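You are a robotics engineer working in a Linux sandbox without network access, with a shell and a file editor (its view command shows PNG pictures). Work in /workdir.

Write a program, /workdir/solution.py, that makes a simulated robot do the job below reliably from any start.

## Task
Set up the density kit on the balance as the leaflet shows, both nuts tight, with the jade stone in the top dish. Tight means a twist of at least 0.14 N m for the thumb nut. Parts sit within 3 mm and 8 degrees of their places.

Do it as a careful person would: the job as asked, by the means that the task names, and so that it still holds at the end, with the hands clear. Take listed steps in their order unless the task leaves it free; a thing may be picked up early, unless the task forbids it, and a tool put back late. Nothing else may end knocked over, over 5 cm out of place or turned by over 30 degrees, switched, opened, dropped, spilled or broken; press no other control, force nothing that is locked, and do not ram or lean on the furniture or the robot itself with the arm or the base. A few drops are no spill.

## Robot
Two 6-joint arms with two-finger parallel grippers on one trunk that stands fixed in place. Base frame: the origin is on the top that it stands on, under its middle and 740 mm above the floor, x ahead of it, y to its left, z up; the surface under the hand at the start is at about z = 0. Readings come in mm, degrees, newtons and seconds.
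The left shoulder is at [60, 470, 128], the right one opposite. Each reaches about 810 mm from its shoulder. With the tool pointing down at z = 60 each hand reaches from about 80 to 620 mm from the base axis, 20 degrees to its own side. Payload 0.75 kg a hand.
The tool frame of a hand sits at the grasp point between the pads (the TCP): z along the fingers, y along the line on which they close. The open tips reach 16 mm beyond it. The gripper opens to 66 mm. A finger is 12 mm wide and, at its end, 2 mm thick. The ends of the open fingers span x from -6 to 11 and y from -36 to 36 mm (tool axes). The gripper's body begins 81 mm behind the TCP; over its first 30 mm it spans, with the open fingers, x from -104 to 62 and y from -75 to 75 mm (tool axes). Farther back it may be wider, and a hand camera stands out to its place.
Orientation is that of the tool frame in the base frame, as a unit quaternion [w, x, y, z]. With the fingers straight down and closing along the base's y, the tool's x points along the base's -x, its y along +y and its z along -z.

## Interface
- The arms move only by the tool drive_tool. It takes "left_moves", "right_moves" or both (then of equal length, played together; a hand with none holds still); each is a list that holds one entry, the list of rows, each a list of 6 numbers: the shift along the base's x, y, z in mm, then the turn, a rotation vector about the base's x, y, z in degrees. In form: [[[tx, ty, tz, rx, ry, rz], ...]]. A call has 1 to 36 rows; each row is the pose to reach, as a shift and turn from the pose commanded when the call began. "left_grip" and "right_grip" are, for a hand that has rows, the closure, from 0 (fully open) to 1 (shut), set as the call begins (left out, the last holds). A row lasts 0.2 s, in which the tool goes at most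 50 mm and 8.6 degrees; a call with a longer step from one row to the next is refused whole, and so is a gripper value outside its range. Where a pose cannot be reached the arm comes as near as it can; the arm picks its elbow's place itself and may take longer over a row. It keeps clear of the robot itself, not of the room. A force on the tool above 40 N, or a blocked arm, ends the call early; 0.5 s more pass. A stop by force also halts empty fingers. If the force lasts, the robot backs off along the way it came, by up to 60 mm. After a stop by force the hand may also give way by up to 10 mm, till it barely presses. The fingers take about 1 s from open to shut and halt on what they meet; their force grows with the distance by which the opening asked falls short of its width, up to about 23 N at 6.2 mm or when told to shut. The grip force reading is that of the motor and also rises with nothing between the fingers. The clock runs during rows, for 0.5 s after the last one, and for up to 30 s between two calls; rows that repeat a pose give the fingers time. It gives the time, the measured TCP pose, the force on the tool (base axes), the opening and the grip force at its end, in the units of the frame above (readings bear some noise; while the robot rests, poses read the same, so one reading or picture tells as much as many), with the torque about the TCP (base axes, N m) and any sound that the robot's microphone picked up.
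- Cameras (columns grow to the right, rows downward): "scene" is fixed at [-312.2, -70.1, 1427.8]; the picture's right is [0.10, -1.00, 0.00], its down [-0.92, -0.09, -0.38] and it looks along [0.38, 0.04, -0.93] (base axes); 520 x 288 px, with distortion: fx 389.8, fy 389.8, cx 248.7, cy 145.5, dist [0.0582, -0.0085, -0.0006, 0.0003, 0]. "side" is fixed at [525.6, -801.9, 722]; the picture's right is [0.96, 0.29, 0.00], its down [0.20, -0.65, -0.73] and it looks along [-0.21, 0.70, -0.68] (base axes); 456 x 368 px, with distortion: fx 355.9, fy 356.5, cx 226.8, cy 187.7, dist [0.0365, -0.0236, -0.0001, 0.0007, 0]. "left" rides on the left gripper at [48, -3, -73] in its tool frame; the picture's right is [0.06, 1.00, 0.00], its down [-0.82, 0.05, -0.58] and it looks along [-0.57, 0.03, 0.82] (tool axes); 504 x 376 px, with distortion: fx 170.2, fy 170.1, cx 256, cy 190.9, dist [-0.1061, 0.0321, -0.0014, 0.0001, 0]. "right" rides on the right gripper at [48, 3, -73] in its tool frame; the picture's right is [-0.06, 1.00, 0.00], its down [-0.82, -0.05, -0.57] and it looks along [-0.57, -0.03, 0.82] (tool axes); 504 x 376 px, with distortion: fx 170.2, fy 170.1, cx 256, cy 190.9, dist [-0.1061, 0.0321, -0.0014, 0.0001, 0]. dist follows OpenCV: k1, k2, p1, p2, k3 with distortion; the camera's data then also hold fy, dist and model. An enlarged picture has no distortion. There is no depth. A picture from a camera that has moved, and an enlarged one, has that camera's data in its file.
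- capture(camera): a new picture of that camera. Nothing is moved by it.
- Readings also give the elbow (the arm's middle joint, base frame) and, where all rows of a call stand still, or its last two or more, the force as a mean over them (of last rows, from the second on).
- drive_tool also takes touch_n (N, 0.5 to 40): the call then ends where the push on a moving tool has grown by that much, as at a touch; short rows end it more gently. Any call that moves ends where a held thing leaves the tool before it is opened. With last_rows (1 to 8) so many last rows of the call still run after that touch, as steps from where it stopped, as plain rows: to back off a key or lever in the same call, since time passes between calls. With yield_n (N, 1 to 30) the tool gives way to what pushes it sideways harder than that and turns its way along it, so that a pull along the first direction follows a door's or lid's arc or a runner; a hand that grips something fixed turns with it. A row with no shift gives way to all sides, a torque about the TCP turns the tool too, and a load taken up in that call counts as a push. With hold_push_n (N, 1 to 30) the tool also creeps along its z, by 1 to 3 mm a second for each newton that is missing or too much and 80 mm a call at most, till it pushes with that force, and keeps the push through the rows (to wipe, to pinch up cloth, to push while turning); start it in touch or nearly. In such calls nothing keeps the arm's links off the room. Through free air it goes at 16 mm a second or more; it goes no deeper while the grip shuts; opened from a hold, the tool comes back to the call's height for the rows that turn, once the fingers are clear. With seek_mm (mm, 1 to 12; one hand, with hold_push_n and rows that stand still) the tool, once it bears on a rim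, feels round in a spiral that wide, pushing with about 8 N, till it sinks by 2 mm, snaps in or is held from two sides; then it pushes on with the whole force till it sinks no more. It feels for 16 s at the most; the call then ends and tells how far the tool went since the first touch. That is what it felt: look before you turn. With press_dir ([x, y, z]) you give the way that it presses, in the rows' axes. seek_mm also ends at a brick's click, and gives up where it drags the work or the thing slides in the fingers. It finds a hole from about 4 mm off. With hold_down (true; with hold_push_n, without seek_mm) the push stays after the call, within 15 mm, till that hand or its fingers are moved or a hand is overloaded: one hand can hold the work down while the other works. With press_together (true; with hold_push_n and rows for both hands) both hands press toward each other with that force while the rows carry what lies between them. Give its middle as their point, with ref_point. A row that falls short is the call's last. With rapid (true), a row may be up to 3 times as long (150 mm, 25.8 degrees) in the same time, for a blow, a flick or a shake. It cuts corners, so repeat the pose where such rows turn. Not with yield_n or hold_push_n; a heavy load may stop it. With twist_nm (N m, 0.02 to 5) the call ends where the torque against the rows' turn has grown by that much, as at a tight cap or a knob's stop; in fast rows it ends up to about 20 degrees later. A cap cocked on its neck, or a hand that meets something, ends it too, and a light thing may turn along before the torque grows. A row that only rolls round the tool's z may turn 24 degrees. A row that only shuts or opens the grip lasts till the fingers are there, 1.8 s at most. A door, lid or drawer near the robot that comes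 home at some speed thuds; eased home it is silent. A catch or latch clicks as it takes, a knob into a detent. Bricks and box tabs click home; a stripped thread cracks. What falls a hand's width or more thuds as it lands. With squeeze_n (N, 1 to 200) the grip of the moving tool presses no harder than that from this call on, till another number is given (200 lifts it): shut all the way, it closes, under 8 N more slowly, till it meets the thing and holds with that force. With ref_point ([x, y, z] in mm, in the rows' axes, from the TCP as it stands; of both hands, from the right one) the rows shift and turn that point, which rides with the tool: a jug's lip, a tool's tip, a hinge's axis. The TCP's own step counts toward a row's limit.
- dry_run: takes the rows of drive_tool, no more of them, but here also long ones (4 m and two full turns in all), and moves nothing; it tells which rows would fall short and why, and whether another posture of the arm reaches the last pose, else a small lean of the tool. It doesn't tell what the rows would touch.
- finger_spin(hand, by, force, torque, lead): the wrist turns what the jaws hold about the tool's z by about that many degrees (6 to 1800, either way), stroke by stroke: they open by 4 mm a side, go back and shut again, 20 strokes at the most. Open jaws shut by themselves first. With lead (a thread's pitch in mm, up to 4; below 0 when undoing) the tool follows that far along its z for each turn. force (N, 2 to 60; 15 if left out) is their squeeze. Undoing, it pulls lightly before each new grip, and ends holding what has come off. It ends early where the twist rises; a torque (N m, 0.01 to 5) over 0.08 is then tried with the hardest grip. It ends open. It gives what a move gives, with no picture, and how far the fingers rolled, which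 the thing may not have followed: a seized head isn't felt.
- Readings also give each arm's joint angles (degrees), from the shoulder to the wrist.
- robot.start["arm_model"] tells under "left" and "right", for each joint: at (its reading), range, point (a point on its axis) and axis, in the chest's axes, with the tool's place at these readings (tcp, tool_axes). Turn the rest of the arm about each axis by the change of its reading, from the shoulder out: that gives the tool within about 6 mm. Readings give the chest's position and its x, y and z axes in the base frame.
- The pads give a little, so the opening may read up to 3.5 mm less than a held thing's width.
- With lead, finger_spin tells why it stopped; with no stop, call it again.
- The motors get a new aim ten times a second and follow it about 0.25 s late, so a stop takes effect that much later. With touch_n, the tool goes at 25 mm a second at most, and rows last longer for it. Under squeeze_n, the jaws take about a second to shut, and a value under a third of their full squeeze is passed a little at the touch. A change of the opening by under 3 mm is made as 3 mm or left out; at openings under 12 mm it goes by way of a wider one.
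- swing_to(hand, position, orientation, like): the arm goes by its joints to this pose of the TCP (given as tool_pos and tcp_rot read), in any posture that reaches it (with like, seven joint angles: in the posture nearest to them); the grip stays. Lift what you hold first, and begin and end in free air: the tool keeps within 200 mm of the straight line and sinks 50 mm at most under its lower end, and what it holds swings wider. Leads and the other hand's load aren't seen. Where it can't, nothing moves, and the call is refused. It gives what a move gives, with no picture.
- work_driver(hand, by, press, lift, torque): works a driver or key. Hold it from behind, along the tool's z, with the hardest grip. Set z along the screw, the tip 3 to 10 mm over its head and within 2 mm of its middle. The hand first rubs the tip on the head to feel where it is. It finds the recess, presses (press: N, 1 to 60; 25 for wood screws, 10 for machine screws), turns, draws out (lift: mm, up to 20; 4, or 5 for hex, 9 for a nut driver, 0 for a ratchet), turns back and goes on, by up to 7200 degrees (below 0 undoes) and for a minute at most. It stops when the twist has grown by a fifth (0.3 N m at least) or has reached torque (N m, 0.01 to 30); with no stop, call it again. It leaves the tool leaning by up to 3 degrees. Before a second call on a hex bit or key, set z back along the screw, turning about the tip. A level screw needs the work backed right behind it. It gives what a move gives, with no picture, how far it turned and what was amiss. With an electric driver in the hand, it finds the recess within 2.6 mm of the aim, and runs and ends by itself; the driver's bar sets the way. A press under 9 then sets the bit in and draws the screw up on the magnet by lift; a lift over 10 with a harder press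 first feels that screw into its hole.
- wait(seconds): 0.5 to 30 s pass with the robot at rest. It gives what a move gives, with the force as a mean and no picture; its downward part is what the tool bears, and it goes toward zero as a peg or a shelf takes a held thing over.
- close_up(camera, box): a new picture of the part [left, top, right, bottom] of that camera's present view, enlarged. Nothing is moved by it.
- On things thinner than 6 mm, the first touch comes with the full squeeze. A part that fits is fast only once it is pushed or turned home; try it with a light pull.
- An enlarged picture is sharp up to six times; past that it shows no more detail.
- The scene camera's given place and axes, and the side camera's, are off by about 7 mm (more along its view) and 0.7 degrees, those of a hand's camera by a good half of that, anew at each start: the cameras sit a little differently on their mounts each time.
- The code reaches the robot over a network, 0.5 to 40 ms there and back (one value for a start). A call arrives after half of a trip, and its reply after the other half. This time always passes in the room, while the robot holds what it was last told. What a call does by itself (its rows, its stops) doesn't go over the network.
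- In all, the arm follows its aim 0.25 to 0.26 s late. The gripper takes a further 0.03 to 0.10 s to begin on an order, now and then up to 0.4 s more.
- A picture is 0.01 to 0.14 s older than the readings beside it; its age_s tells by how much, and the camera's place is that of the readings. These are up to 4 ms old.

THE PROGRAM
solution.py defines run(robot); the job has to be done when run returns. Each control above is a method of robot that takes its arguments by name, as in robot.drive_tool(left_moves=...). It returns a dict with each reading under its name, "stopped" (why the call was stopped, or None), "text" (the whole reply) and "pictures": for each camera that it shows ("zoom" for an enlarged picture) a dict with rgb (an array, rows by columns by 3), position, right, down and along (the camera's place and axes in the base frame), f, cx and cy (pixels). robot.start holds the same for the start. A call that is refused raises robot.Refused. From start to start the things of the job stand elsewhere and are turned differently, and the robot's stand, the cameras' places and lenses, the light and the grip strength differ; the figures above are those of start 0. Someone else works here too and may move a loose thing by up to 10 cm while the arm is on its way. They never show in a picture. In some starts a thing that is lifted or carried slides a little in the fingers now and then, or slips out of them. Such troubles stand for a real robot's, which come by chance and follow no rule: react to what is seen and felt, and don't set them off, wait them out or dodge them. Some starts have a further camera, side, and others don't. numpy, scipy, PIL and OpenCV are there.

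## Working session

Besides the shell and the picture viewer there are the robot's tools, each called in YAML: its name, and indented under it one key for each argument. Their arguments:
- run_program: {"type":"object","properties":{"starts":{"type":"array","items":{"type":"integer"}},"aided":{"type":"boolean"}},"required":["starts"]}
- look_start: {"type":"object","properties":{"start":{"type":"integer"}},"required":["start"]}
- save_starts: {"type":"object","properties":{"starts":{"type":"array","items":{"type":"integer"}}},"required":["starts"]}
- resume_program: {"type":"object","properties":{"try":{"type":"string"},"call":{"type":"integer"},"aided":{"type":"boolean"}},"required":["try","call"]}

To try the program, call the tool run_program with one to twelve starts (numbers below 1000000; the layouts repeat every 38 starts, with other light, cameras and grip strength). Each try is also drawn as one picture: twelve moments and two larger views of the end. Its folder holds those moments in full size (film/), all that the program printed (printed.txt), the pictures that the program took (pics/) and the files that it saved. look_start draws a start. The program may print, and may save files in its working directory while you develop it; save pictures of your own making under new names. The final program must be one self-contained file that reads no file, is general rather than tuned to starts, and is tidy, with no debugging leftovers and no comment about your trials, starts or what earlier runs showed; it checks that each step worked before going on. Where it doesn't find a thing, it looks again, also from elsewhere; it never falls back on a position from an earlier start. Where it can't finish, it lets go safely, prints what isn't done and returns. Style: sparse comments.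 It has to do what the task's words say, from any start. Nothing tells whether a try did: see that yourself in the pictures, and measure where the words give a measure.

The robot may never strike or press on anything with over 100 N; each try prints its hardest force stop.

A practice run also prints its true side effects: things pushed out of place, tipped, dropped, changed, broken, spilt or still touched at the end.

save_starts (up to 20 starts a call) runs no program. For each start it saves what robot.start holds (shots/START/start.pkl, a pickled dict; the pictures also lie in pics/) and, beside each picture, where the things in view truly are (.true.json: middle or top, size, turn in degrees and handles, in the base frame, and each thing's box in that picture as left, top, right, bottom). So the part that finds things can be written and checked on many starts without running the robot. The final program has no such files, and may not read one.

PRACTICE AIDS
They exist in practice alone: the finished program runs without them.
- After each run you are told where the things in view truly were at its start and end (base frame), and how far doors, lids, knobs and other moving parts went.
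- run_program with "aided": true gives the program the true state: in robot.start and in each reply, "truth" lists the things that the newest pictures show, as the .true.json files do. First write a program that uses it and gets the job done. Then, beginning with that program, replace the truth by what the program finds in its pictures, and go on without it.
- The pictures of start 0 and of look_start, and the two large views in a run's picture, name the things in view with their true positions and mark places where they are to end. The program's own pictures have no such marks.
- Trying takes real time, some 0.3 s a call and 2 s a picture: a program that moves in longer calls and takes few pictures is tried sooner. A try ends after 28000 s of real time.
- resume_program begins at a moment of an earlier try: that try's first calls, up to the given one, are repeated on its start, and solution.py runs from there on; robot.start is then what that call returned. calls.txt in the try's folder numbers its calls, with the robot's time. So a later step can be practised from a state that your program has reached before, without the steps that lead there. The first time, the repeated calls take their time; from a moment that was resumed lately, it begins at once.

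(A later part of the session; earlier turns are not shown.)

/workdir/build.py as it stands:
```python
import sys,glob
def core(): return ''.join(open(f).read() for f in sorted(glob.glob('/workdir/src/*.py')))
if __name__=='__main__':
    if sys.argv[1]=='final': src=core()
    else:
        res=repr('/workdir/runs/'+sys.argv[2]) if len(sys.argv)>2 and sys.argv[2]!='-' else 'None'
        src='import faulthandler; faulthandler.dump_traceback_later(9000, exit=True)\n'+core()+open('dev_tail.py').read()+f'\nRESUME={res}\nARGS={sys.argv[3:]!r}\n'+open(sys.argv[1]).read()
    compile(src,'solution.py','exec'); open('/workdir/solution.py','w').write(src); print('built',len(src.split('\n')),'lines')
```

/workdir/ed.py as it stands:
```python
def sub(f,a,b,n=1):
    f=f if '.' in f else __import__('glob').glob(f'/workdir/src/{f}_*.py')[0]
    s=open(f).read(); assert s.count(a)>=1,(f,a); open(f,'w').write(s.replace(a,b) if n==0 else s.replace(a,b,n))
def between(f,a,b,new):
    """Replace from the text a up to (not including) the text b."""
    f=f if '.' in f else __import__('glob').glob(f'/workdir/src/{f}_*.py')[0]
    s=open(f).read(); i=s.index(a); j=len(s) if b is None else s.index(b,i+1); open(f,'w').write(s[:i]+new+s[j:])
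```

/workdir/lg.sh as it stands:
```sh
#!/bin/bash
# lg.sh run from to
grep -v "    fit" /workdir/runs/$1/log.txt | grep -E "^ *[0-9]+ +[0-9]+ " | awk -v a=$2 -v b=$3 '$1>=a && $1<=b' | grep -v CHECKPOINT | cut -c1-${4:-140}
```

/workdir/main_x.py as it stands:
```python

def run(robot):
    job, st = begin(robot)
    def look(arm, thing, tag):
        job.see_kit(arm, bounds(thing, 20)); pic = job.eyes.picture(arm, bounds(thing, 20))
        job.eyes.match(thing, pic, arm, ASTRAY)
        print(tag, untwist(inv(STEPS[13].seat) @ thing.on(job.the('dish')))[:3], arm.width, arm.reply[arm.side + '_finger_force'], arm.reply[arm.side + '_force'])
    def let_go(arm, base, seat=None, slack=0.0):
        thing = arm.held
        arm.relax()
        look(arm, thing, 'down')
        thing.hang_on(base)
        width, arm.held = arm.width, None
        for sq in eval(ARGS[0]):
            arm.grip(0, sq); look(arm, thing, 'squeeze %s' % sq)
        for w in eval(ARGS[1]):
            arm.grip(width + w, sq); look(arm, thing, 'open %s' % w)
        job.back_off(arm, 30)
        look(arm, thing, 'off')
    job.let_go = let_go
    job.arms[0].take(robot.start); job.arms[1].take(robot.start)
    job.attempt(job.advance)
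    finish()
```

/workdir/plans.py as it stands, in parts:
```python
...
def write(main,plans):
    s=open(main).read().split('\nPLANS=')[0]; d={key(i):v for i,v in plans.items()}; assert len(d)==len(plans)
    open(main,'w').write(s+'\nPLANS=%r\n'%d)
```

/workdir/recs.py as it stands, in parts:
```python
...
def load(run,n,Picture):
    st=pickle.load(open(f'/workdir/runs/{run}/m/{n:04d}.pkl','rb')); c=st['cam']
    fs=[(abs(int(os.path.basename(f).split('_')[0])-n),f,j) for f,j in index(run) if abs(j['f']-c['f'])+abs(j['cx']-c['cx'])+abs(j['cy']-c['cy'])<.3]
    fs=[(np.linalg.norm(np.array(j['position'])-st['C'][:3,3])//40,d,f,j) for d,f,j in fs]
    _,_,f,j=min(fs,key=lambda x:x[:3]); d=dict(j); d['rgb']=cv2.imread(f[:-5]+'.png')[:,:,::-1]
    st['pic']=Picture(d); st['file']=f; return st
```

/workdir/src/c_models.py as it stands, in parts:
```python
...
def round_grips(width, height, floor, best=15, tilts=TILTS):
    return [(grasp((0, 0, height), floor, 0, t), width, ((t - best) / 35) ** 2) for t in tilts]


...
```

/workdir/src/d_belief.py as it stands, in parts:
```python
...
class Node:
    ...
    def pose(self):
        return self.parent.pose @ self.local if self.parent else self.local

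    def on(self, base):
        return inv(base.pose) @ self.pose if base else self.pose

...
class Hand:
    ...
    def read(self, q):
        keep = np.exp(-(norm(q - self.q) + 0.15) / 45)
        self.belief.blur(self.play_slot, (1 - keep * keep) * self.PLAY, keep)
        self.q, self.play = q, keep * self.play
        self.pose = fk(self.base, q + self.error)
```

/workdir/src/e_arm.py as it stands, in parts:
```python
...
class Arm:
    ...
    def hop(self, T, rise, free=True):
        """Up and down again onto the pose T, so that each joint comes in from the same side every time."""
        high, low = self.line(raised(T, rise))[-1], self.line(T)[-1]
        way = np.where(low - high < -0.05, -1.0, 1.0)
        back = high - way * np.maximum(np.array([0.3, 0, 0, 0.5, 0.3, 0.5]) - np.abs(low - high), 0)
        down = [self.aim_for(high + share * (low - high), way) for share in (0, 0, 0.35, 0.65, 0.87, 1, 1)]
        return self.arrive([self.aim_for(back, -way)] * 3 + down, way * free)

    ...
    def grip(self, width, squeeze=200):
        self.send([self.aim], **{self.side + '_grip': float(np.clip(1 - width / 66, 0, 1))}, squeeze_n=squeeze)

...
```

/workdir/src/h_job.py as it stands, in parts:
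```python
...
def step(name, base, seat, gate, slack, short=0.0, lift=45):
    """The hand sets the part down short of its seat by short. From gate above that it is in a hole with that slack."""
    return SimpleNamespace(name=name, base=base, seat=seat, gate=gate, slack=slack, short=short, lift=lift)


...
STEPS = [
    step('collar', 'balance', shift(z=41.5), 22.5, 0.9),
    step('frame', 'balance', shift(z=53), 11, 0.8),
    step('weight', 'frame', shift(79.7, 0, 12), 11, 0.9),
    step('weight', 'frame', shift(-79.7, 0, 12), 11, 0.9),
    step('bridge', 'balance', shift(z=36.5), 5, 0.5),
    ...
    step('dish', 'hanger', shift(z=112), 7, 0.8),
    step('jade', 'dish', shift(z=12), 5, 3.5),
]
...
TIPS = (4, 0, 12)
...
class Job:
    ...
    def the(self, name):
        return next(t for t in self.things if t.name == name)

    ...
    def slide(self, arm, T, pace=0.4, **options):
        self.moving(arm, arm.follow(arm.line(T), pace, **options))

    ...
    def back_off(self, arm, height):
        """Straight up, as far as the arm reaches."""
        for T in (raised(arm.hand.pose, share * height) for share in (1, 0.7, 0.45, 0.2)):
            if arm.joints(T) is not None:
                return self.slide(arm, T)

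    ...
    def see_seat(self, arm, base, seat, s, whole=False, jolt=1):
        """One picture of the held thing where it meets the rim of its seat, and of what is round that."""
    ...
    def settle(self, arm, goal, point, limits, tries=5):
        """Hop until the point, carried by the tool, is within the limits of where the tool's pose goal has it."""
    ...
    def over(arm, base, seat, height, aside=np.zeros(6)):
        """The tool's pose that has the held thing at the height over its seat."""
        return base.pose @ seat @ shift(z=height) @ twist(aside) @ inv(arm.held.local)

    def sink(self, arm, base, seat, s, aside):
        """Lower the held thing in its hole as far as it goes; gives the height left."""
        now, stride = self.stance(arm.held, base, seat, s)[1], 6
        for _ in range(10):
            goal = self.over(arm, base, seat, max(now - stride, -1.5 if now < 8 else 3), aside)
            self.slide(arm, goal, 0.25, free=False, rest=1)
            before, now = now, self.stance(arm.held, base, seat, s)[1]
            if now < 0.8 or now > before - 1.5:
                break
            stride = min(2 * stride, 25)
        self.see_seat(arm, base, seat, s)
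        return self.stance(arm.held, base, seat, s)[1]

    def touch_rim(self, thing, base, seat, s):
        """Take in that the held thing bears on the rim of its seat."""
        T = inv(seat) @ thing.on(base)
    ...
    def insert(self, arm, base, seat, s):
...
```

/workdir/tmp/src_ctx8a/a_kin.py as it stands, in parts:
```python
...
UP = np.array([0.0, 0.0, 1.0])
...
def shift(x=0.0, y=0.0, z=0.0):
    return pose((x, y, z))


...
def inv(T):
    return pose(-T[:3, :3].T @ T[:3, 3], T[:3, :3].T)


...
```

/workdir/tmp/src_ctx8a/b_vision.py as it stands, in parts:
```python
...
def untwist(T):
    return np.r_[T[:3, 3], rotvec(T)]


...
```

```bash
cd /workdir && cat > tmp/e9b.py <<'E'
import sys; sys.path.insert(0,'/workdir')
from ed import *
sub('h','''            self.see_seat(arm, base, seat, s)
            self.slide(arm, self.over(arm, base, seat, 3), 0.2)
            self.settle(arm, self.over(arm, base, seat, 3), TIPS, (1, 1, 1, 2, 2, 4))
            self.slide(arm, self.over(arm, base, seat, -1.5), 0.2, free=False)
''','''            for height in (5, 0):
                self.see_seat(arm, base, seat, s)
                self.settle(arm, self.over(arm, base, seat, height), TIPS, (1, 1, 0.8, 2, 2, 4))
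''')
sub('h',"step('jade', 'dish', shift(z=12), 5, 3.5)","step('jade', 'dish', shift(z=11.5), 3, 3.5, 3)")
E
python3 tmp/e9b.py; python3 build.py main_x.py 016_start16/ck_13_874.pkl "[2]" "[14]"
```

```text
built 2666 lines
```

resume_program:
  try: "016_start16"
  call: 874

```text
start 16: the program ran to its end; ended at 1376 s after 54 calls; force stops 0; side effects: none; picture: runs/026_start16/film.png
truly, at the start (base frame, mm): density balance middle [186.0, -160.0, 32.0], turned 178.0 degrees; dust collar middle [388.0, -96.0, 5.0], turned 133.0 degrees; weighing frame middle [398.0, 98.0, 76.0], turned -84.0 degrees; counterweight middle [12.0, -225.0, 6.0], turned 33.0 degrees; counterweight middle [361.0, -159.0, 6.0], turned -164.0 degrees; beaker bridge middle [169.0, 8.0, 28.0], turned -102.0 degrees; small beaker middle [311.0, 50.0, 35.0], turned -124.0 degrees; thermometer post middle [521.0, -361.0, 17.0], turned 55.0 degrees; thermometer middle [380.0, -312.0, 102.0], turned -84.0 degrees; cross bar middle [182.0, 334.0, 5.0], turned -165.0 degrees; basket hanger middle [386.0, -369.0, 86.0], turned -84.0 degrees; weighing dish middle [346.0, -442.0, 9.0], turned -119.0 degrees; jade stone middle [146.0, 116.0, 7.0], turned -53.0 degrees; thumb nut middle [463.0, -417.0, 7.0], turned -11.0 degrees; thumb nut middle [237.0, -454.0, 7.0], turned 153.0 degrees; parts holder middle [387.0, -316.0, 64.0], turned -84.0 degrees
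truly, at the end (base frame, mm): density balance middle [186.0, -160.0, 32.0], turned 178.0 degrees; dust collar middle [184.0, -180.0, 47.0], turned 147.0 degrees; weighing frame middle [185.0, -180.0, 129.0], turned 176.0 degrees; counterweight middle [106.0, -175.0, 71.0], turned -17.0 degrees; counterweight middle [264.0, -185.0, 71.0], turned 117.0 degrees; beaker bridge middle [185.0, -181.0, 64.0], turned 178.0 degrees; small beaker middle [185.0, -180.0, 110.0], turned -50.0 degrees; thermometer post middle [186.0, -151.0, 114.0], turned 178.0 degrees; thermometer middle [186.0, -163.0, 127.0], turned -16.0 degrees; cross bar middle [184.0, -180.0, 187.0], turned 177.0 degrees; basket hanger middle [184.0, -180.0, 149.0], turned -33.0 degrees; weighing dish middle [184.0, -180.0, 210.0], turned -47.0 degrees; jade stone middle [185.0, -176.0, 220.0], turned -58.0 degrees; thumb nut middle [235.0, -183.0, 198.0], turned -123.0 degrees; thumb nut middle [135.0, -177.0, 198.0], turned -23.0 degrees; parts holder middle [387.0, -316.0, 64.0], turned -84.0 degrees
down [ 0.43 -1.27  3.23] 19.0 33.1 [1.9, 1.7, 0.9]
squeeze 2 [ 0.37 -1.24  3.29] 19.9 4.7 [0.0, 0.3, -2.7]
open 14 [2.22 0.5  0.13] 33.0 0.1 [-0.4, 1.4, 0.6]
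off [ 2.72  0.52 -0.17] 33.0 0.1 [-0.3, -4.3, -4.1]
```

```bash
cd /workdir && sed -n 95,238p src/c_models.py
```

```text
    """The origin lies under the middle of the lower edge and the sheet leans back along +y."""
    s = Shape()
    s.hull([(x, y, z) for x in (-210, 210) for y, z in ((0, 0), (170, 265), (193, 0))], w=0)
    sheet = shift(z=1) @ rx(57.2)
    for x, y, a, b in ((0, 157, 210, 157), (160.2, 44.5, 36.2, 33)):
        s.loop(apply(sheet, rectangle(x, y, 0, a, b)), sheet[:3, 2])
    rules = [((x, 7, 0), (x, 266, 0)) for x in np.linspace(-120.3, 120.3, 4)]
    for ends in rules + [((-200, y, 0), (200, y, 0)) for y in (93, 180)]:
        s.line(*apply(sheet, ends), sheet[:3, 2], w=0.5)
    return s


def gripper_shapes():
    body = Shape()
    for xs, y, zs in (((-27, 27), 75, (-115, -81)), ((-35, 32), 32, (-215, -115)), ((-106, -30), 24, (-135, -80)),
                      ((27, 66), 17, (-102, -62))):
        body.box(xs, (-y, y), zs, w=0)
    cuts = ((-1.5, 9.5, 2, 16.1), (-7, 12.5, 10, 0), (-22, 24, 40, -48), (-22, 24, 42, -81))
    fingers = {k: Shape() for k in (-1, 1)}
    for k, finger in fingers.items():
        finger.hull([(x, k * y, z) for x0, x1, thick, z in cuts for x in (x0, x1) for y in (0, thick)], w=0)
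    return body, fingers


def fingertips_shape(width):
    """The fingers' edges that the hand's camera sees, in the tool's frame."""
    s = Shape(clear=True)
    a, b = np.array([9.015, 0.132, 16.127]), np.array([-0.974, -0.142, 15.322])
    da, db = np.array([0.181, 0.496, -1]), np.array([-0.367, 0.103, -1])
    for k in (-1, 1):
        for ends in ((a + 0.06 * (b - a), b + 0.06 * (a - b)), (a + da / 2, a + 30 * da), (b + db / 2, b + 45 * db)):
            s.line(*((np.array(ends) + (0, width / 2, 0)) * (1, k, 1)), (1, 0, -1), (-1, 0, 1))
    s.rod(1, -1, 0)
    return s


def room_shapes():
    """The table, the left wall, the wall ahead, the camera mast and the arms' feet."""
    table, mast, feet = Shape(), Shape(), Shape()
    table.box((-300, 900), (-800, 800), (-50, 0), w=0)
    walls = Shape()
    walls.box((-300, 900), (600, 700), (0, 900), w=0)
    walls.box((730, 900), (-800, 600), (0, 900), w=0)
    mast.rod(50, 0, 60)
    mast.rod(32, 60, 800)
    for y in (-470, 470):
        feet.rod(108, 0, 25, shift(60, y))
        feet.rod(72, 25, 170, shift(60, y))
    return table, walls, mast, feet


def grasp(point, floor, azimuth, tilt):
    """The tool's pose with the point between its pads and its tips at the height floor or above.

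    The tool points toward the azimuth as it tilts, with its camera on the low side."""
    t = np.radians(abs(tilt))
    depth = np.clip((point[2] - floor - 5.5 * np.sin(t)) / np.cos(t), 2.6, 12)
    height = max(point[2], floor + 5.5 * np.sin(t) + depth * np.cos(t))
    return shift(point[0], point[1], height) @ rz(azimuth) @ ry(180 - tilt) @ shift(-4, 0, depth - 16)


TILTS = (-35, -20, -10, 0, 10, 20, 30, 40, 50)


def round_grips(width, height, floor, best=15, tilts=TILTS):
    return [(grasp((0, 0, height), floor, 0, t), width, ((t - best) / 35) ** 2) for t in tilts]


def frame_grips():
    return [(grasp((50, 0, 116), 0, a + skew, t), 10, ((t - 10) / 35) ** 2 + abs(skew) / 20)
            for a in (-90, 90) for skew in (-25, 0, 25) for t in TILTS[:-1]]


def bridge_grips():
    return [(grasp((0, -43, 37), 26, a, t), 40, ((t - 15) / 35) ** 2 + (a < 0)) for a in (90, -90) for t in TILTS]


def bar_grips():
    return [(grasp((x, 0, 5), 1.5, 0, t), 32, ((t - 15) / 35) ** 2 + abs(x + 20) / 40)
            for x in (-20, 0) for t in TILTS]


def post_grips():
    """By the head, to stand the post up."""
    return [(grasp((0, 0, 68), 0, a, t), 8, ((t - 20) / 35) ** 2 + 2 * (a < 0)) for a in (90, -90) for t in TILTS]


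def lying(shape, R):
    """The pose in which the shape, turned by R, lies on the table with its middle over the origin."""
    P = apply(R, shape.skin()[0])
    return pose(-np.r_[(P.min(0) + P.max(0))[:2] / 2, P[:, 2].min()]) @ R


def kind(shape, period, grips=(), falls=(), handles=(), rests=(np.eye(4),)):
    """A period of 0 marks a round thing, else it is the turn after which the thing looks the same.

    Falls are the turns in which it may lie after a fall. A lying thing is taken by a handle: a point, the axis along
    which the fingers close, a width and a cost. Those that cost 3 or more only serve to get it out of a corner."""
    return SimpleNamespace(shape=shape, period=period, turns=[rz(a) for a in range(0, 360, period or 15)], grips=list(grips),
                           rests=list(rests), falls=[lying(shape, R) for R in falls], handles=handles)


def round_kind(shape, grips, falls, *handles, **more):
    return kind(shape, 0, grips, [ry(a) for a in falls], [((0, 0, z), 1, *rest) for z, *rest in handles], **more)


POST_RESTS = [shift(0, 39, 4) @ rx(90)] + [shift(12 * k, 39, 4) @ rx(88.8) @ rz(90 * k) for k in (-1, 1)]
POST_RESTS.append(shift(0, 39, 3.7) @ rx(69.2) @ rz(180))
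POST_HANDLES = [((0, 0, z), axis, 8, cost) for z, cost in ((24, 0), (44, 1), (11, 3), (61, 3)) for axis in (0, 1)]
POST_HANDLES += [((0, 17, 74), axis, 8, 3) for axis in (0, 2)]
FRAME_HANDLES = [((0, 0, 6), 2, 12, 0)] + [((x, 0, 50), 0, 10, 2) for x in (-50, 50)]
BRIDGE_HANDLES = [((0, y * k, z), axis, width, cost) for k in (-1, 1)
                  for y, z, axis, width, cost in ((43, 37, 0, 40, 0), (43, 44.6, 2, 21, 1), (58, 20, 1, 8, 2))]

KINDS = {
    'balance': kind(balance_shape(), 360),
    'holder': kind(holder_shape(), 360),
    'leaflet': kind(leaflet_shape(), 360),
    'collar': round_kind(turned((20, 0), (20, 9), (9.6, 9), (9.6, 0)), round_grips(40, 4.5, 1.5), [90], (4.5, 40, 0)),
    'frame': kind(frame_shape(), 180, frame_grips(), [rx(94.4)], FRAME_HANDLES),
    'weight': round_kind(turned((12, 0), (12, 12), (5, 12), (4, 11), (4, 0), skip=(4,)), round_grips(24, 6.5, 2),
                         [90], (7, 24, 0)),
    'bridge': kind(bridge_shape(), 180, bridge_grips(), [ry(72.2), rx(90), rx(180)], BRIDGE_HANDLES),
    'beaker': round_kind(turned((26, 0), (26, 70), (24, 70), clear=True), round_grips(52, 55, 0, 15, TILTS + (-5, 5, 15)),
                         [90, 180], (18, 52, 0)),
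    'post': kind(post_shape(), 360, post_grips(), (), POST_HANDLES, POST_RESTS),
    'thermometer': round_kind(thermometer_shape(), round_grips(10, 77, 70.5, 25), [87.7],
                              (45, 4.4, 0), (25, 4.4, 1), (76, 10, 3), rests=()),
    'bar': kind(bar_shape(), 180, bar_grips(), [rx(90)], [((x, 0, 5), 2, 10, 0) for x in (-30, 30)]),
    'nut': round_kind(turned((7, 0), (7, 4), (11, 4), (11, 12.4), (10.4, 13), (2.85, 13), (2.85, 0), skip=(6,)),
                      round_grips(22, 8.5, 2.5, 0, (-10, 0, 6, 12, 18, 24, 30, 37)), [90, 180], (8, 22, 0)),
    'hanger': round_kind(hanger_shape(), round_grips(30, 107.5, 103.5, 25, TILTS + (58,)), [86.6],
                         (80, 3, 0), (65, 3, 2), (107, 30, 3), rests=()),
    'dish': round_kind(turned((9.8, 0), (9.8, 7), (15.8, 8), (17, 9.2), (17, 16.4), (16.4, 17), (15.5, 17), (14, 15.5),
                              (14, 12), skip=(8,)), round_grips(34, 13, 6, 25, TILTS + (58,)), [52, 90, 180], (12, 34, 0)),
    'jade': round_kind(turned((10.5, 0), (10.5, 6), (9.2, 10), (6, 12.9), (0, 14), smooth=(1, 2, 3)),
                       round_grips(21, 6, 4, 10), [90, 180], (3.5, 21, 0)),
}
BODY, FINGERS = gripper_shapes()
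ROOM = room_shapes()


def gripper(T, width):
    return [(BODY, T)] + [(FINGERS[k], T @ shift(y=k * width / 2)) for k in (-1, 1)]
```

```bash
cd /workdir && cat > tmp/e9c.py <<'E'
import sys; sys.path.insert(0,'/workdir')
from ed import *
sub('h','''            for height in (5, 0):
                self.see_seat(arm, base, seat, s)
                self.settle(arm, self.over(arm, base, seat, height), TIPS, (1, 1, 0.8, 2, 2, 4))
''','''            for height in (6, 2):
                self.see_seat(arm, base, seat, s)
                self.settle(arm, self.over(arm, base, seat, height), TIPS, (0.9, 0.9, 1, 2, 2, 4))
            self.hop(arm, self.over(arm, base, seat, -1), 6, False)
''')
sub('h',"step('jade', 'dish', shift(z=11.5), 3, 3.5, 3)","step('jade', 'dish', shift(z=11.5), 5, 3.5)")
sub('c',"round_grips(21, 6, 4, 10)","round_grips(21, 7, 5, 5)")
sub('h','''        width, arm.held = arm.width, None
        arm.grip(min(66, width + 14))
''','''        # A hard grip that is opened at once flicks light things away. The dish leaves little room for the fingers.
        arm.grip(0, 3)
        arm.held = None
        arm.grip(min(66, arm.width + (3.2 if thing.name == 'jade' else 13)))
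''')
E
python3 tmp/e9c.py; sed -i 's/    job.let_go = let_go//' main_x.py; python3 build.py main_x.py 016_start16/ck_13_874.pkl
```

```text
built 2669 lines
```

resume_program:
  try: "016_start16"
  call: 874

```text
start 16: the program ran to its end; ended at 1373 s after 48 calls; force stops 0; side effects: none; picture: runs/027_start16/film.png
truly, at the start (base frame, mm): density balance middle [186.0, -160.0, 32.0], turned 178.0 degrees; dust collar middle [388.0, -96.0, 5.0], turned 133.0 degrees; weighing frame middle [398.0, 98.0, 76.0], turned -84.0 degrees; counterweight middle [12.0, -225.0, 6.0], turned 33.0 degrees; counterweight middle [361.0, -159.0, 6.0], turned -164.0 degrees; beaker bridge middle [169.0, 8.0, 28.0], turned -102.0 degrees; small beaker middle [311.0, 50.0, 35.0], turned -124.0 degrees; thermometer post middle [521.0, -361.0, 17.0], turned 55.0 degrees; thermometer middle [380.0, -312.0, 102.0], turned -84.0 degrees; cross bar middle [182.0, 334.0, 5.0], turned -165.0 degrees; basket hanger middle [386.0, -369.0, 86.0], turned -84.0 degrees; weighing dish middle [346.0, -442.0, 9.0], turned -119.0 degrees; jade stone middle [146.0, 116.0, 7.0], turned -53.0 degrees; thumb nut middle [463.0, -417.0, 7.0], turned -11.0 degrees; thumb nut middle [237.0, -454.0, 7.0], turned 153.0 degrees; parts holder middle [387.0, -316.0, 64.0], turned -84.0 degrees
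truly, at the end (base frame, mm): density balance middle [186.0, -160.0, 32.0], turned 178.0 degrees; dust collar middle [184.0, -180.0, 47.0], turned 147.0 degrees; weighing frame middle [185.0, -180.0, 129.0], turned 178.0 degrees; counterweight middle [106.0, -177.0, 71.0], turned -15.0 degrees; counterweight middle [264.0, -183.0, 71.0], turned 118.0 degrees; beaker bridge middle [185.0, -181.0, 64.0], turned 178.0 degrees; small beaker middle [185.0, -180.0, 110.0], turned -50.0 degrees; thermometer post middle [186.0, -151.0, 114.0], turned 178.0 degrees; thermometer middle [186.0, -163.0, 127.0], turned -16.0 degrees; cross bar middle [185.0, -180.0, 187.0], turned 178.0 degrees; basket hanger middle [184.0, -180.0, 149.0], turned -32.0 degrees; weighing dish middle [184.0, -180.0, 210.0], turned -56.0 degrees; jade stone middle [183.0, -182.0, 220.0], turned -105.0 degrees; thumb nut middle [235.0, -182.0, 198.0], turned -122.0 degrees; thumb nut middle [135.0, -179.0, 198.0], turned -22.0 degrees; parts holder middle [387.0, -316.0, 64.0], turned -84.0 degrees
```

```bash
cd /workdir && ./lg.sh 027_start16 0 2000 150; python3 - <<'E'
import pickle,numpy as np
L=pickle.load(open('/workdir/runs/027_start16/calls.pkl','rb'))
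for n,name,k,r in L[-10:]:
    if name=='drive_tool': print(n,k.get('right_grip'),r['right_tool_pos'],r['right_grip_width'],r['right_finger_force'],r['right_force'])
E
```

```text
 874     1 === STEP (13, 'jade') clock 0
 895     6 pick right jade tilt 20 q [82. 42. 68. -3. 50.  9.]
 900    14 settle> True [ 0.3  -0.18 -0.67 -0.05  0.06  0.1 ]
 903    18 settle> True [ 0.57 -0.75 -0.82 -0.09 -0.12  0.08]
 903    18 close_on [ 0.81 -0.72  0.57  0.1   0.05 -0.13]
 904    19 close_on> width 19.3
 906    22     CATCH UP jade 0.62 -> 0.67 n62 [ 1.41  0.17 -1.3   0.56  2.7   0.06]
 906    22 insert right jade q [ 75. -21. 113. -13.  70.  36.]
 908    32 see_seat> miss [ 2.25 -0.77] h 29.3 yaw -0.0 tilt 0.3 sd [0.5 0.2 0.4] F [1.8, 4.8, 3.0]
 909    36 see_seat> miss [ 1.91 -0.96] h 29.2 yaw -0.0 tilt 0.2 sd [0.4 0.2 0.3] F [1.8, 4.8, 3.0]
 911    43 see_seat> miss [-0.84 -0.22] h 11.6 yaw 0.0 tilt 0.8 sd [0.4 0.1 0.3] F [2.1, 5.6, 2.2]
 913    51 settle> True [-0.68 -0.25  0.74  0.01 -0.16  0.08]
 914    54 see_seat> miss [-0.62  0.28] h 6.8 yaw 0.0 tilt 0.1 sd [0.3 0.1 0.3] F [0.6, 0.2, 2.8]
 916    61 settle> True [ 0.06 -0.33  0.15 -0.   -0.15  0.07]
 922    90     CATCH UP frame 0.59 -> 0.60 n1060 [-0.39  0.01 -0.3   0.05  0.12  1.72]
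 922    91 see_kit> frame [-0.31  0.08 -0.73 -0.1   0.13 -0.19]
 922    91 confirm> jade [ -2.8   0.5  -0.   -0.    0.  -30. ]
 922    91 END clock 1372.6 cpu 12
913 None [184.3, -185.0, 242.8] 19.3 32.9 [0.6, 0.2, 2.8]
915 None [185.2, -183.8, 238.2] 19.3 33.2 [-0.6, -1.2, 2.7]
916 None [185.0, -185.1, 238.2] 19.3 32.8 [0.8, -0.1, 2.1]
917 None [183.7, -184.5, 236.5] 19.0 33.2 [-0.8, -0.2, 2.7]
918 None [183.7, -184.5, 236.4] 19.0 32.9 [0.0, 0.6, -1.4]
919 1.0 [183.6, -184.5, 236.5] 19.9 3.8 [0.4, -0.2, -0.7]
920 0.65 [184.1, -184.4, 237.3] 23.0 0.0 [0.5, 0.8, -0.4]
921 None [184.4, -183.8, 266.9] 23.0 0.0 [-0.8, -4.1, -3.0]
```

```bash
cd /workdir && python3 - <<'E'
s=open('/workdir/main_x.py').read()
s=s.replace("    job.arms[0].take","    job.let_go = let_go\n    job.arms[0].take").replace("        job.back_off(arm, 30)\n","        job.back_off(arm, 6); look(arm, thing, 'up6'); job.back_off(arm, 24)\n").replace("arm.grip(width + w, sq)","arm.grip(width + w)")
open('/workdir/main_x.py','w').write(s)
E
python3 build.py main_x.py 016_start16/ck_13_874.pkl "[3]" "[4]"
```

```text
built 2670 lines
```

resume_program:
  try: "016_start16"
  call: 874

```text
start 16: the program ran to its end; ended at 1390 s after 61 calls; force stops 0; side effects: none; picture: runs/028_start16/film.png
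truly, at the start (base frame, mm): density balance middle [186.0, -160.0, 32.0], turned 178.0 degrees; dust collar middle [388.0, -96.0, 5.0], turned 133.0 degrees; weighing frame middle [398.0, 98.0, 76.0], turned -84.0 degrees; counterweight middle [12.0, -225.0, 6.0], turned 33.0 degrees; counterweight middle [361.0, -159.0, 6.0], turned -164.0 degrees; beaker bridge middle [169.0, 8.0, 28.0], turned -102.0 degrees; small beaker middle [311.0, 50.0, 35.0], turned -124.0 degrees; thermometer post middle [521.0, -361.0, 17.0], turned 55.0 degrees; thermometer middle [380.0, -312.0, 102.0], turned -84.0 degrees; cross bar middle [182.0, 334.0, 5.0], turned -165.0 degrees; basket hanger middle [386.0, -369.0, 86.0], turned -84.0 degrees; weighing dish middle [346.0, -442.0, 9.0], turned -119.0 degrees; jade stone middle [146.0, 116.0, 7.0], turned -53.0 degrees; thumb nut middle [463.0, -417.0, 7.0], turned -11.0 degrees; thumb nut middle [237.0, -454.0, 7.0], turned 153.0 degrees; parts holder middle [387.0, -316.0, 64.0], turned -84.0 degrees
truly, at the end (base frame, mm): density balance middle [186.0, -160.0, 32.0], turned 178.0 degrees; dust collar middle [184.0, -180.0, 47.0], turned 147.0 degrees; weighing frame middle [185.0, -180.0, 129.0], turned 177.0 degrees; counterweight middle [106.0, -176.0, 71.0], turned -17.0 degrees; counterweight middle [264.0, -184.0, 71.0], turned 117.0 degrees; beaker bridge middle [185.0, -181.0, 64.0], turned 178.0 degrees; small beaker middle [185.0, -180.0, 110.0], turned -50.0 degrees; thermometer post middle [186.0, -151.0, 114.0], turned 178.0 degrees; thermometer middle [186.0, -163.0, 127.0], turned -16.0 degrees; cross bar middle [184.0, -180.0, 187.0], turned 177.0 degrees; basket hanger middle [184.0, -180.0, 149.0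], turned -33.0 degrees; weighing dish middle [184.0, -180.0, 210.0], turned -42.0 degrees; jade stone middle [182.0, -179.0, 220.0], turned -89.0 degrees; thumb nut middle [235.0, -183.0, 198.0], turned -123.0 degrees; thumb nut middle [135.0, -178.0, 198.0], turned -23.0 degrees; parts holder middle [387.0, -316.0, 64.0], turned -84.0 degrees
down [ 0.62  0.71 -0.19] 19.3 32.9 [-0.1, 0.1, -0.9]
squeeze 3 [0.56 0.71 0.03] 19.9 4.2 [0.4, -0.6, -1.1]
open 4 [ 0.67  2.97 -0.87] 23.0 0.0 [1.2, 0.5, 0.3]
up6 [-0.36  3.37 -0.23] 23.0 0.1 [-0.1, -2.0, -3.5]
off [-0.4   3.33 -0.2 ] 23.0 0.1 [-1.2, -4.1, -2.0]
```

```bash
cd /workdir && python3 - <<'E'
import cv2,glob,numpy as np,re
fs=sorted(glob.glob('runs/028_start16/v/*.jpg'))[-12:]
fs=[fs[i] for i in (0,2,4,6,8,10)]
ims=[cv2.resize(cv2.imread(f),(504,376)) for f in fs]
cv2.imwrite('tmp/a.png',np.vstack([np.hstack(ims[i:i+3]) for i in range(0,len(ims),3)]))
E
```

```text
(no output)
```

View /workdir/tmp/a.png

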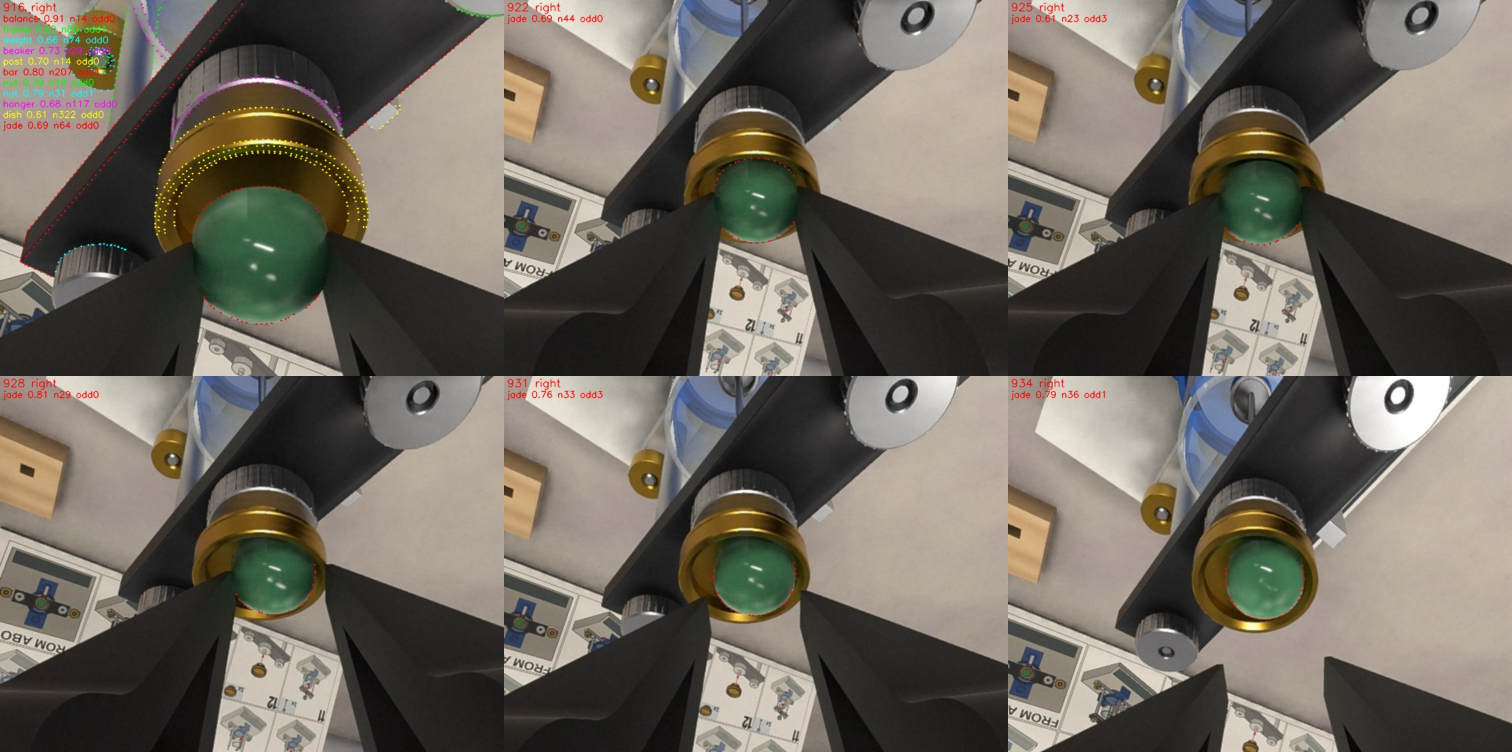

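```bash
cd /workdir && grep -E "^ *9(1[3-9]|[23][0-9]) " runs/028_start16/log.txt | grep -E "see_seat|CATCH|fit frame|fit dish|fit balance|see_kit|settle" | cut -c1-130; python3 - <<'E'
import pickle,numpy as np
L=pickle.load(open('/workdir/runs/028_start16/calls.pkl','rb'))
for n,name,k,r in L[-24:]:
    if name=='drive_tool': print(n,k.get('right_grip'),np.round(k['right_moves'][0][-1][:3],1),r['right_tool_pos'],r['right_grip_width'],r['right_finger_force'],r['right_force'])
E
```

```text
 913    44     fit balance 0.90 n20 odd 0.1 [-0.28 -0.18  0.21 -0.03  0.04  0.01]
 913    45     fit frame 0.61 n101 odd 1.1 [-0.28  0.61  0.    0.01 -0.03  0.15]
 913    45     fit dish 0.63 n360 odd 0.1 [-0.06  0.01  0.07 -0.08 -0.03  0.  ]
 913    46 see_seat> miss [0.22 0.6 ] h 11.9 yaw 0.0 tilt 0.3 sd [0.3 0.1 0.3] F [0.9, 5.1, 2.9]
 915    53 settle> True [ 0.39 -0.04  0.82 -0.06  0.11  0.06]
 916    54     fit balance 0.91 n14 odd 0.2 [ 0.27  0.15 -0.19  0.02 -0.04 -0.01]
 916    55     fit frame 0.62 n80 odd 1.2 [ 0.   -0.66  0.33 -0.23 -0.08  0.16]
 916    56     fit dish 0.61 n322 odd 0.1 [-0.06  0.   -0.02 -0.05 -0.02 -0.  ]
 916    56 see_seat> miss [ 0.27 -0.4 ] h 6.7 yaw -0.0 tilt 0.3 sd [0.3 0.1 0.3] F [0.6, -0.2, 2.5]
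 918    65 settle> True [ 0.42 -0.24 -0.77  0.09 -0.17 -0.11]
 921    70     fit balance 0.90 n30 odd 0.2 [ 0.29  0.16 -0.21  0.02 -0.04 -0.02]
 921    71     fit frame 0.59 n137 odd 1.3 [-0.17  0.57  0.09  0.17  0.14 -0.15]
 921    72     fit dish 0.64 n206 odd 0.2 [-0.04 -0.15 -0.02 -0.02  0.02 -0.  ]
 924    78     fit balance 0.90 n30 odd 0.1 [ 0.11  0.01 -0.08 -0.01 -0.02 -0.03]
 924    79     fit frame 0.57 n130 odd 0.1 [-0.05  0.12 -0.02  0.01  0.03 -0.05]
 924    79     fit dish 0.65 n207 odd 0.2 [ 0.01 -0.03  0.01  0.07  0.15  0.  ]
 924    79 see_kit> frame [-0.09  0.04 -0.62 -0.12  0.04 -1.94]
 927    95     fit balance 0.90 n31 odd 0.4 [-0.21  0.08  0.16  0.01  0.04  0.  ]
 927    96     fit frame 0.57 n121 odd 5.5 [-0.21  0.1  -0.05 -0.53  0.1   0.27]
 927    97     fit dish 0.63 n238 odd 22.2 [ 0.1  -1.7   0.13  0.42  0.19 -0.01]
 927    97 see_kit> frame [-0.1   0.05 -0.62 -0.59 -0.44 -1.58]
 928   108     CATCH UP jade 0.49 -> 0.79 n29 [-1.08  1.91 -0.82 -1.07 -1.11 -0.  ]
 930   116     fit balance 0.90 n34 odd 0.2 [ 0.2  -0.11 -0.1  -0.02 -0.03 -0.  ]
 930   117     fit frame 0.59 n119 odd 6.8 [ 0.17 -0.25  0.17  0.35  0.56 -0.01]
 930   117     fit dish 0.67 n287 odd 1.9 [-0.17  0.18 -0.41 -0.05  0.02 -0.03]
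 930   117 see_kit> frame [-0.1   0.03 -0.63 -0.24  0.16 -1.43]
 933   122     fit balance 0.90 n93 odd 0.0 [ 0.04  0.    0.09 -0.02  0.02  0.02]
 933   123     fit frame 0.58 n133 odd 0.4 [-0.09  0.12  0.16  0.06 -0.03  0.12]
 933   123     fit dish 0.70 n358 odd 0.2 [-0.1  -0.1   0.04  0.01 -0.03 -0.  ]
 933   123 see_kit> frame [-0.11  0.08 -0.64 -0.17  0.14 -1.26]
 935   126     fit balance 0.90 n102 odd 2.0 [ 0.17  0.37 -0.26  0.03  0.02 -0.  ]
 935   127     fit frame 0.59 n113 odd 1.1 [ 0.03  0.32  0.01 -0.04  0.01 -0.1 ]
 935   128     fit dish 0.68 n309 odd 0.2 [ 0.01  0.04 -0.16  0.01  0.06  0.  ]
 935   128 see_kit> frame [-0.13  0.08 -0.65 -0.29  0.17 -1.31]
912 None [  0.    1.7 -15.7] [186.1, -182.9, 248.3] 19.3 32.5 [0.9, 5.1, 2.9]
914 None [  0.9   2.5 -14.1] [186.5, -183.1, 240.7] 19.3 32.7 [0.3, 0.0, 2.8]
915 None [-0.2 -0.4  1.5] [186.7, -183.6, 243.2] 19.3 33.3 [0.6, -0.2, 2.5]
917 None [-0.2  0.  -4.6] [184.9, -183.4, 238.4] 19.3 33.2 [-0.5, -0.1, 2.1]
918 None [ 0.9 -0.1  0. ] [186.6, -183.8, 237.7] 19.3 32.9 [-2.0, -0.7, 2.1]
919 None [-0.4  0.2 -2.6] [185.8, -183.1, 236.1] 19.3 32.8 [-1.2, -0.2, 2.8]
920 None [-0.5 -0.4  6.8] [185.8, -183.1, 236.0] 19.3 32.9 [-0.1, 0.1, -0.9]
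923 1.0 [0. 0. 0.] [185.7, -183.0, 236.2] 19.9 4.2 [0.4, -0.6, -1.1]
926 0.646969696969697 [0. 0. 0.] [185.8, -182.3, 237.3] 23.0 0.0 [1.2, 0.5, 0.3]
929 None [-0.2  1.3  9.2] [185.6, -182.4, 243.8] 23.0 0.1 [-0.1, -2.0, -3.5]
932 None [ 0.1  1.1 20.3] [184.8, -181.4, 267.2] 23.0 0.1 [-1.2, -4.1, -2.0]
```

```bash
cd /workdir && sed -i 's/round_grips(21, 7, 5, 5)/round_grips(21, 7, 7.2, 5)/' src/c_models.py && python3 build.py main_x.py 016_start16/ck_13_874.pkl "[3]" "[4,14]"
```

```text
built 2670 lines
```

resume_program:
  try: "016_start16"
  call: 874

```text
start 16: the program ran to its end; ended at 1346 s after 33 calls; force stops 0; side effects: none; picture: runs/029_start16/film.png
truly, at the start (base frame, mm): density balance middle [186.0, -160.0, 32.0], turned 178.0 degrees; dust collar middle [388.0, -96.0, 5.0], turned 133.0 degrees; weighing frame middle [398.0, 98.0, 76.0], turned -84.0 degrees; counterweight middle [12.0, -225.0, 6.0], turned 33.0 degrees; counterweight middle [361.0, -159.0, 6.0], turned -164.0 degrees; beaker bridge middle [169.0, 8.0, 28.0], turned -102.0 degrees; small beaker middle [311.0, 50.0, 35.0], turned -124.0 degrees; thermometer post middle [521.0, -361.0, 17.0], turned 55.0 degrees; thermometer middle [380.0, -312.0, 102.0], turned -84.0 degrees; cross bar middle [182.0, 334.0, 5.0], turned -165.0 degrees; basket hanger middle [386.0, -369.0, 86.0], turned -84.0 degrees; weighing dish middle [346.0, -442.0, 9.0], turned -119.0 degrees; jade stone middle [146.0, 116.0, 7.0], turned -53.0 degrees; thumb nut middle [463.0, -417.0, 7.0], turned -11.0 degrees; thumb nut middle [237.0, -454.0, 7.0], turned 153.0 degrees; parts holder middle [387.0, -316.0, 64.0], turned -84.0 degrees
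truly, at the end (base frame, mm): density balance middle [186.0, -160.0, 32.0], turned 178.0 degrees; dust collar middle [184.0, -180.0, 47.0], turned 147.0 degrees; weighing frame middle [185.0, -180.0, 129.0], turned 176.0 degrees; counterweight middle [106.0, -175.0, 71.0], turned -17.0 degrees; counterweight middle [264.0, -185.0, 71.0], turned 117.0 degrees; beaker bridge middle [185.0, -181.0, 64.0], turned 178.0 degrees; small beaker middle [185.0, -180.0, 110.0], turned -50.0 degrees; thermometer post middle [186.0, -151.0, 114.0], turned 178.0 degrees; thermometer middle [186.0, -163.0, 127.0], turned -16.0 degrees; cross bar middle [184.0, -180.0, 187.0], turned 177.0 degrees; basket hanger middle [184.0, -180.0, 149.0], turned -33.0 degrees; weighing dish middle [184.0, -180.0, 210.0], turned -48.0 degrees; jade stone middle [149.0, 150.0, 7.0], turned -48.0 degrees; thumb nut middle [235.0, -183.0, 198.0], turned -123.0 degrees; thumb nut middle [135.0, -177.0, 198.0], turned -23.0 degrees; leaflet middle [548.0, -48.0, 133.0], turned -88.0 degrees
Trouble: the right arm was stopped: stopped in row 2 (right hand): the held thing left the tool; the commanded pose is now the measured one
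```

```bash
cd /workdir && ./lg.sh 029_start16 0 2000 130 | head -20; python3 - <<'E'
import cv2,glob,numpy as np,re,pickle
fs=sorted(glob.glob('runs/029_start16/v/*.jpg'))[-14:]
fs=[fs[i] for i in (0,2,6,8,10,12) if i<len(fs)]
ims=[cv2.resize(cv2.imread(f),(504,376)) for f in fs]
while len(ims)%3: ims.append(ims[0]*0)
cv2.imwrite('tmp/a.png',np.vstack([np.hstack(ims[i:i+3]) for i in range(0,len(ims),3)]))
L=pickle.load(open('/workdir/runs/029_start16/calls.pkl','rb'))
for n,name,k,r in L[-24:]:
    if name=='drive_tool': print(n,k.get('right_grip'),np.round(k['right_moves'][0][-1][:3],1),r['right_tool_pos'],r['right_grip_width'],r['right_finger_force'],r['right_force'])
E
```

```text
 874     0 === STEP (13, 'jade') clock 0
 894     4 pick right jade tilt 20 q [82. 41. 68. -3. 51.  9.]
 899    12 settle> True [ 0.37  0.21 -0.35  0.12 -0.13  0.15]
 905    21 settle> True [ 0.37  0.77  1.23  0.52  0.02 -0.11]
 905    21 close_on [-1.11 -0.19 -0.9  -0.11 -0.49  0.16]
 906    22 close_on> width 16.8
 907    23 STOPPED stopped in row 2 (right hand): the held thing left the tool; the commanded pose is now the measured one
 907    23 TROUBLE Trouble('the right arm was stopped: stopped in row 2 (right hand): the held thing left the tool; the commanded 
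 907    23 END clock 1345.9 cpu 2
895 0.40909090909090906 [0. 0. 0.] [186.5, -183.4, 254.5] 38.9 0.1 [-1.7, -2.9, -2.8]
896 None [ -38.5  299.2 -181.6] [150.8, 114.0, 70.7] 38.9 0.0 [-0.8, -9.2, 0.7]
898 None [ -3.   -2.7 -27.5] [147.9, 114.0, 47.9] 38.9 0.1 [0.4, 1.9, 3.4]
900 None [  0.6  -0.2 -16. ] [147.3, 113.2, 30.5] 38.9 0.0 [0.0, 0.1, 2.6]
902 None [ 0.7  2.6 -4.6] [147.9, 115.3, 25.2] 38.9 0.1 [1.1, 0.0, 2.9]
903 None [-1.9 -2.4 -3.3] [146.5, 110.3, 20.6] 38.9 0.1 [-0.9, -5.7, 0.6]
904 None [0.6 1.  0.6] [148.5, 113.4, 21.5] 38.9 0.1 [0.7, 2.5, 1.9]
905 None [-0.5  1.1  2.2] [147.9, 115.0, 25.2] 38.9 0.1 [0.0, 0.2, 2.6]
906 1.0 [0. 0. 0.] [147.3, 114.7, 25.1] 16.8 33.0 [-1.0, -3.2, 6.3]
907 None [ 1.4  3.2 77.4] [147.5, 115.1, 28.5] 0.0 25.9 [-0.4, 0.7, 0.4]
```

View /workdir/tmp/a.png

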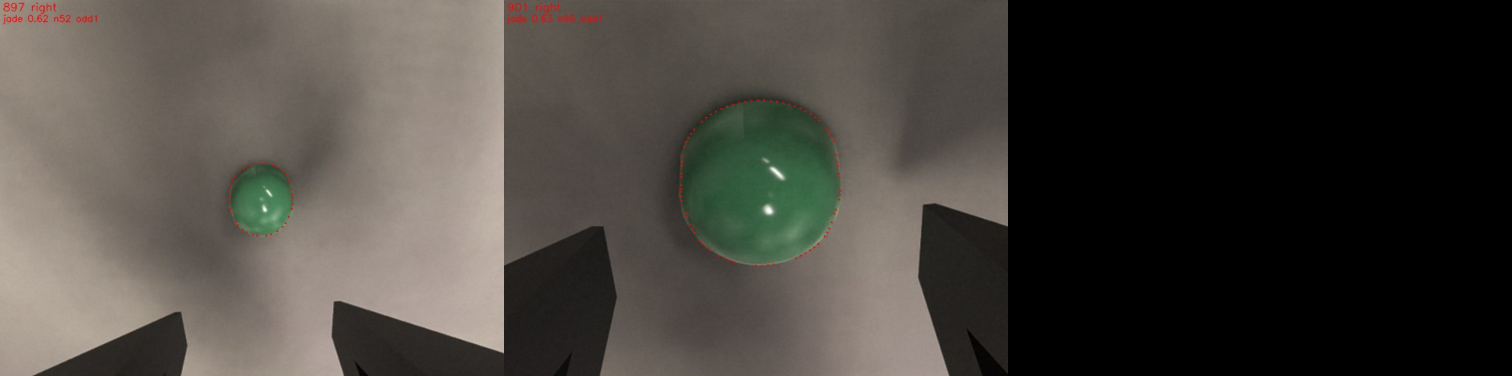

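```bash
cd /workdir && cat > tmp/e9d.py <<'E'
import sys; sys.path.insert(0,'/workdir')
from ed import *
sub('c',"round_grips(21, 7, 7.2, 5)","round_grips(21, 6, 3.5, 5)")
sub('h','''            for height in (6, 2):
                self.see_seat(arm, base, seat, s)
                self.settle(arm, self.over(arm, base, seat, height), TIPS, (0.9, 0.9, 1, 2, 2, 4))
            self.hop(arm, self.over(arm, base, seat, -1), 6, False)
''','''            for height in (4, 0):
                self.see_seat(arm, base, seat, s)
                self.settle(arm, self.over(arm, base, seat, height), TIPS, (0.9, 0.9, 0.8, 2, 2, 4))
''')
sub('h',"step('jade', 'dish', shift(z=11.5), 5, 3.5)","step('jade', 'dish', shift(z=11.5), 3, 3.5, 3)")
s=open('/workdir/main_x.py').read()
s=s.replace("print(tag, untwist(inv(STEPS[13].seat) @ thing.on(job.the('dish')))[:3],","d = thing.pose[:3, 3] - (job.the('dish').pose @ STEPS[13].seat)[:3, 3]; y = arm.hand.pose[:3, 1]\n        print(tag, np.array([d @ np.cross(y, UP), d @ y, d[2]]),")
s=s.replace("job.back_off(arm, 6); look(arm, thing, 'up6'); job.back_off(arm, 24)","job.back_off(arm, 30)")
open('/workdir/main_x.py','w').write(s)
E
python3 tmp/e9d.py; python3 build.py main_x.py 016_start16/ck_13_874.pkl "[3]" "[3.3]"
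```

```text
built 2670 lines
```

resume_program:
  try: "016_start16"
  call: 874

```text
start 16: the program ran to its end; ended at 1386 s after 58 calls; force stops 0; side effects: none; picture: runs/030_start16/film.png
truly, at the start (base frame, mm): density balance middle [186.0, -160.0, 32.0], turned 178.0 degrees; dust collar middle [388.0, -96.0, 5.0], turned 133.0 degrees; weighing frame middle [398.0, 98.0, 76.0], turned -84.0 degrees; counterweight middle [12.0, -225.0, 6.0], turned 33.0 degrees; counterweight middle [361.0, -159.0, 6.0], turned -164.0 degrees; beaker bridge middle [169.0, 8.0, 28.0], turned -102.0 degrees; small beaker middle [311.0, 50.0, 35.0], turned -124.0 degrees; thermometer post middle [521.0, -361.0, 17.0], turned 55.0 degrees; thermometer middle [380.0, -312.0, 102.0], turned -84.0 degrees; cross bar middle [182.0, 334.0, 5.0], turned -165.0 degrees; basket hanger middle [386.0, -369.0, 86.0], turned -84.0 degrees; weighing dish middle [346.0, -442.0, 9.0], turned -119.0 degrees; jade stone middle [146.0, 116.0, 7.0], turned -53.0 degrees; thumb nut middle [463.0, -417.0, 7.0], turned -11.0 degrees; thumb nut middle [237.0, -454.0, 7.0], turned 153.0 degrees; parts holder middle [387.0, -316.0, 64.0], turned -84.0 degrees
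truly, at the end (base frame, mm): density balance middle [186.0, -160.0, 32.0], turned 178.0 degrees; dust collar middle [184.0, -180.0, 47.0], turned 147.0 degrees; weighing frame middle [185.0, -180.0, 129.0], turned 177.0 degrees; counterweight middle [106.0, -176.0, 71.0], turned -17.0 degrees; counterweight middle [264.0, -184.0, 71.0], turned 117.0 degrees; beaker bridge middle [185.0, -181.0, 64.0], turned 178.0 degrees; small beaker middle [185.0, -180.0, 110.0], turned -50.0 degrees; thermometer post middle [186.0, -151.0, 114.0], turned 178.0 degrees; thermometer middle [186.0, -163.0, 127.0], turned -16.0 degrees; cross bar middle [184.0, -180.0, 187.0], turned 177.0 degrees; basket hanger middle [185.0, -180.0, 149.0], turned -32.0 degrees; weighing dish middle [185.0, -180.0, 210.0], turned -51.0 degrees; jade stone middle [183.0, -179.0, 220.0], turned -60.0 degrees; thumb nut middle [235.0, -183.0, 198.0], turned -123.0 degrees; thumb nut middle [135.0, -178.0, 198.0], turned -23.0 degrees; parts holder middle [387.0, -316.0, 64.0], turned -84.0 degrees
down [1.09 0.66 2.63] 19.0 32.9 [-0.1, 1.1, -1.1]
squeeze 3 [1.09 0.75 2.65] 19.9 4.2 [1.2, 2.4, 0.4]
open 3.3 [ 0.5   3.27 -0.04] 22.1 0.2 [2.4, 2.8, 2.9]
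off [ 0.79  3.15 -0.26] 22.1 0.1 [-1.7, -3.8, -3.2]
```

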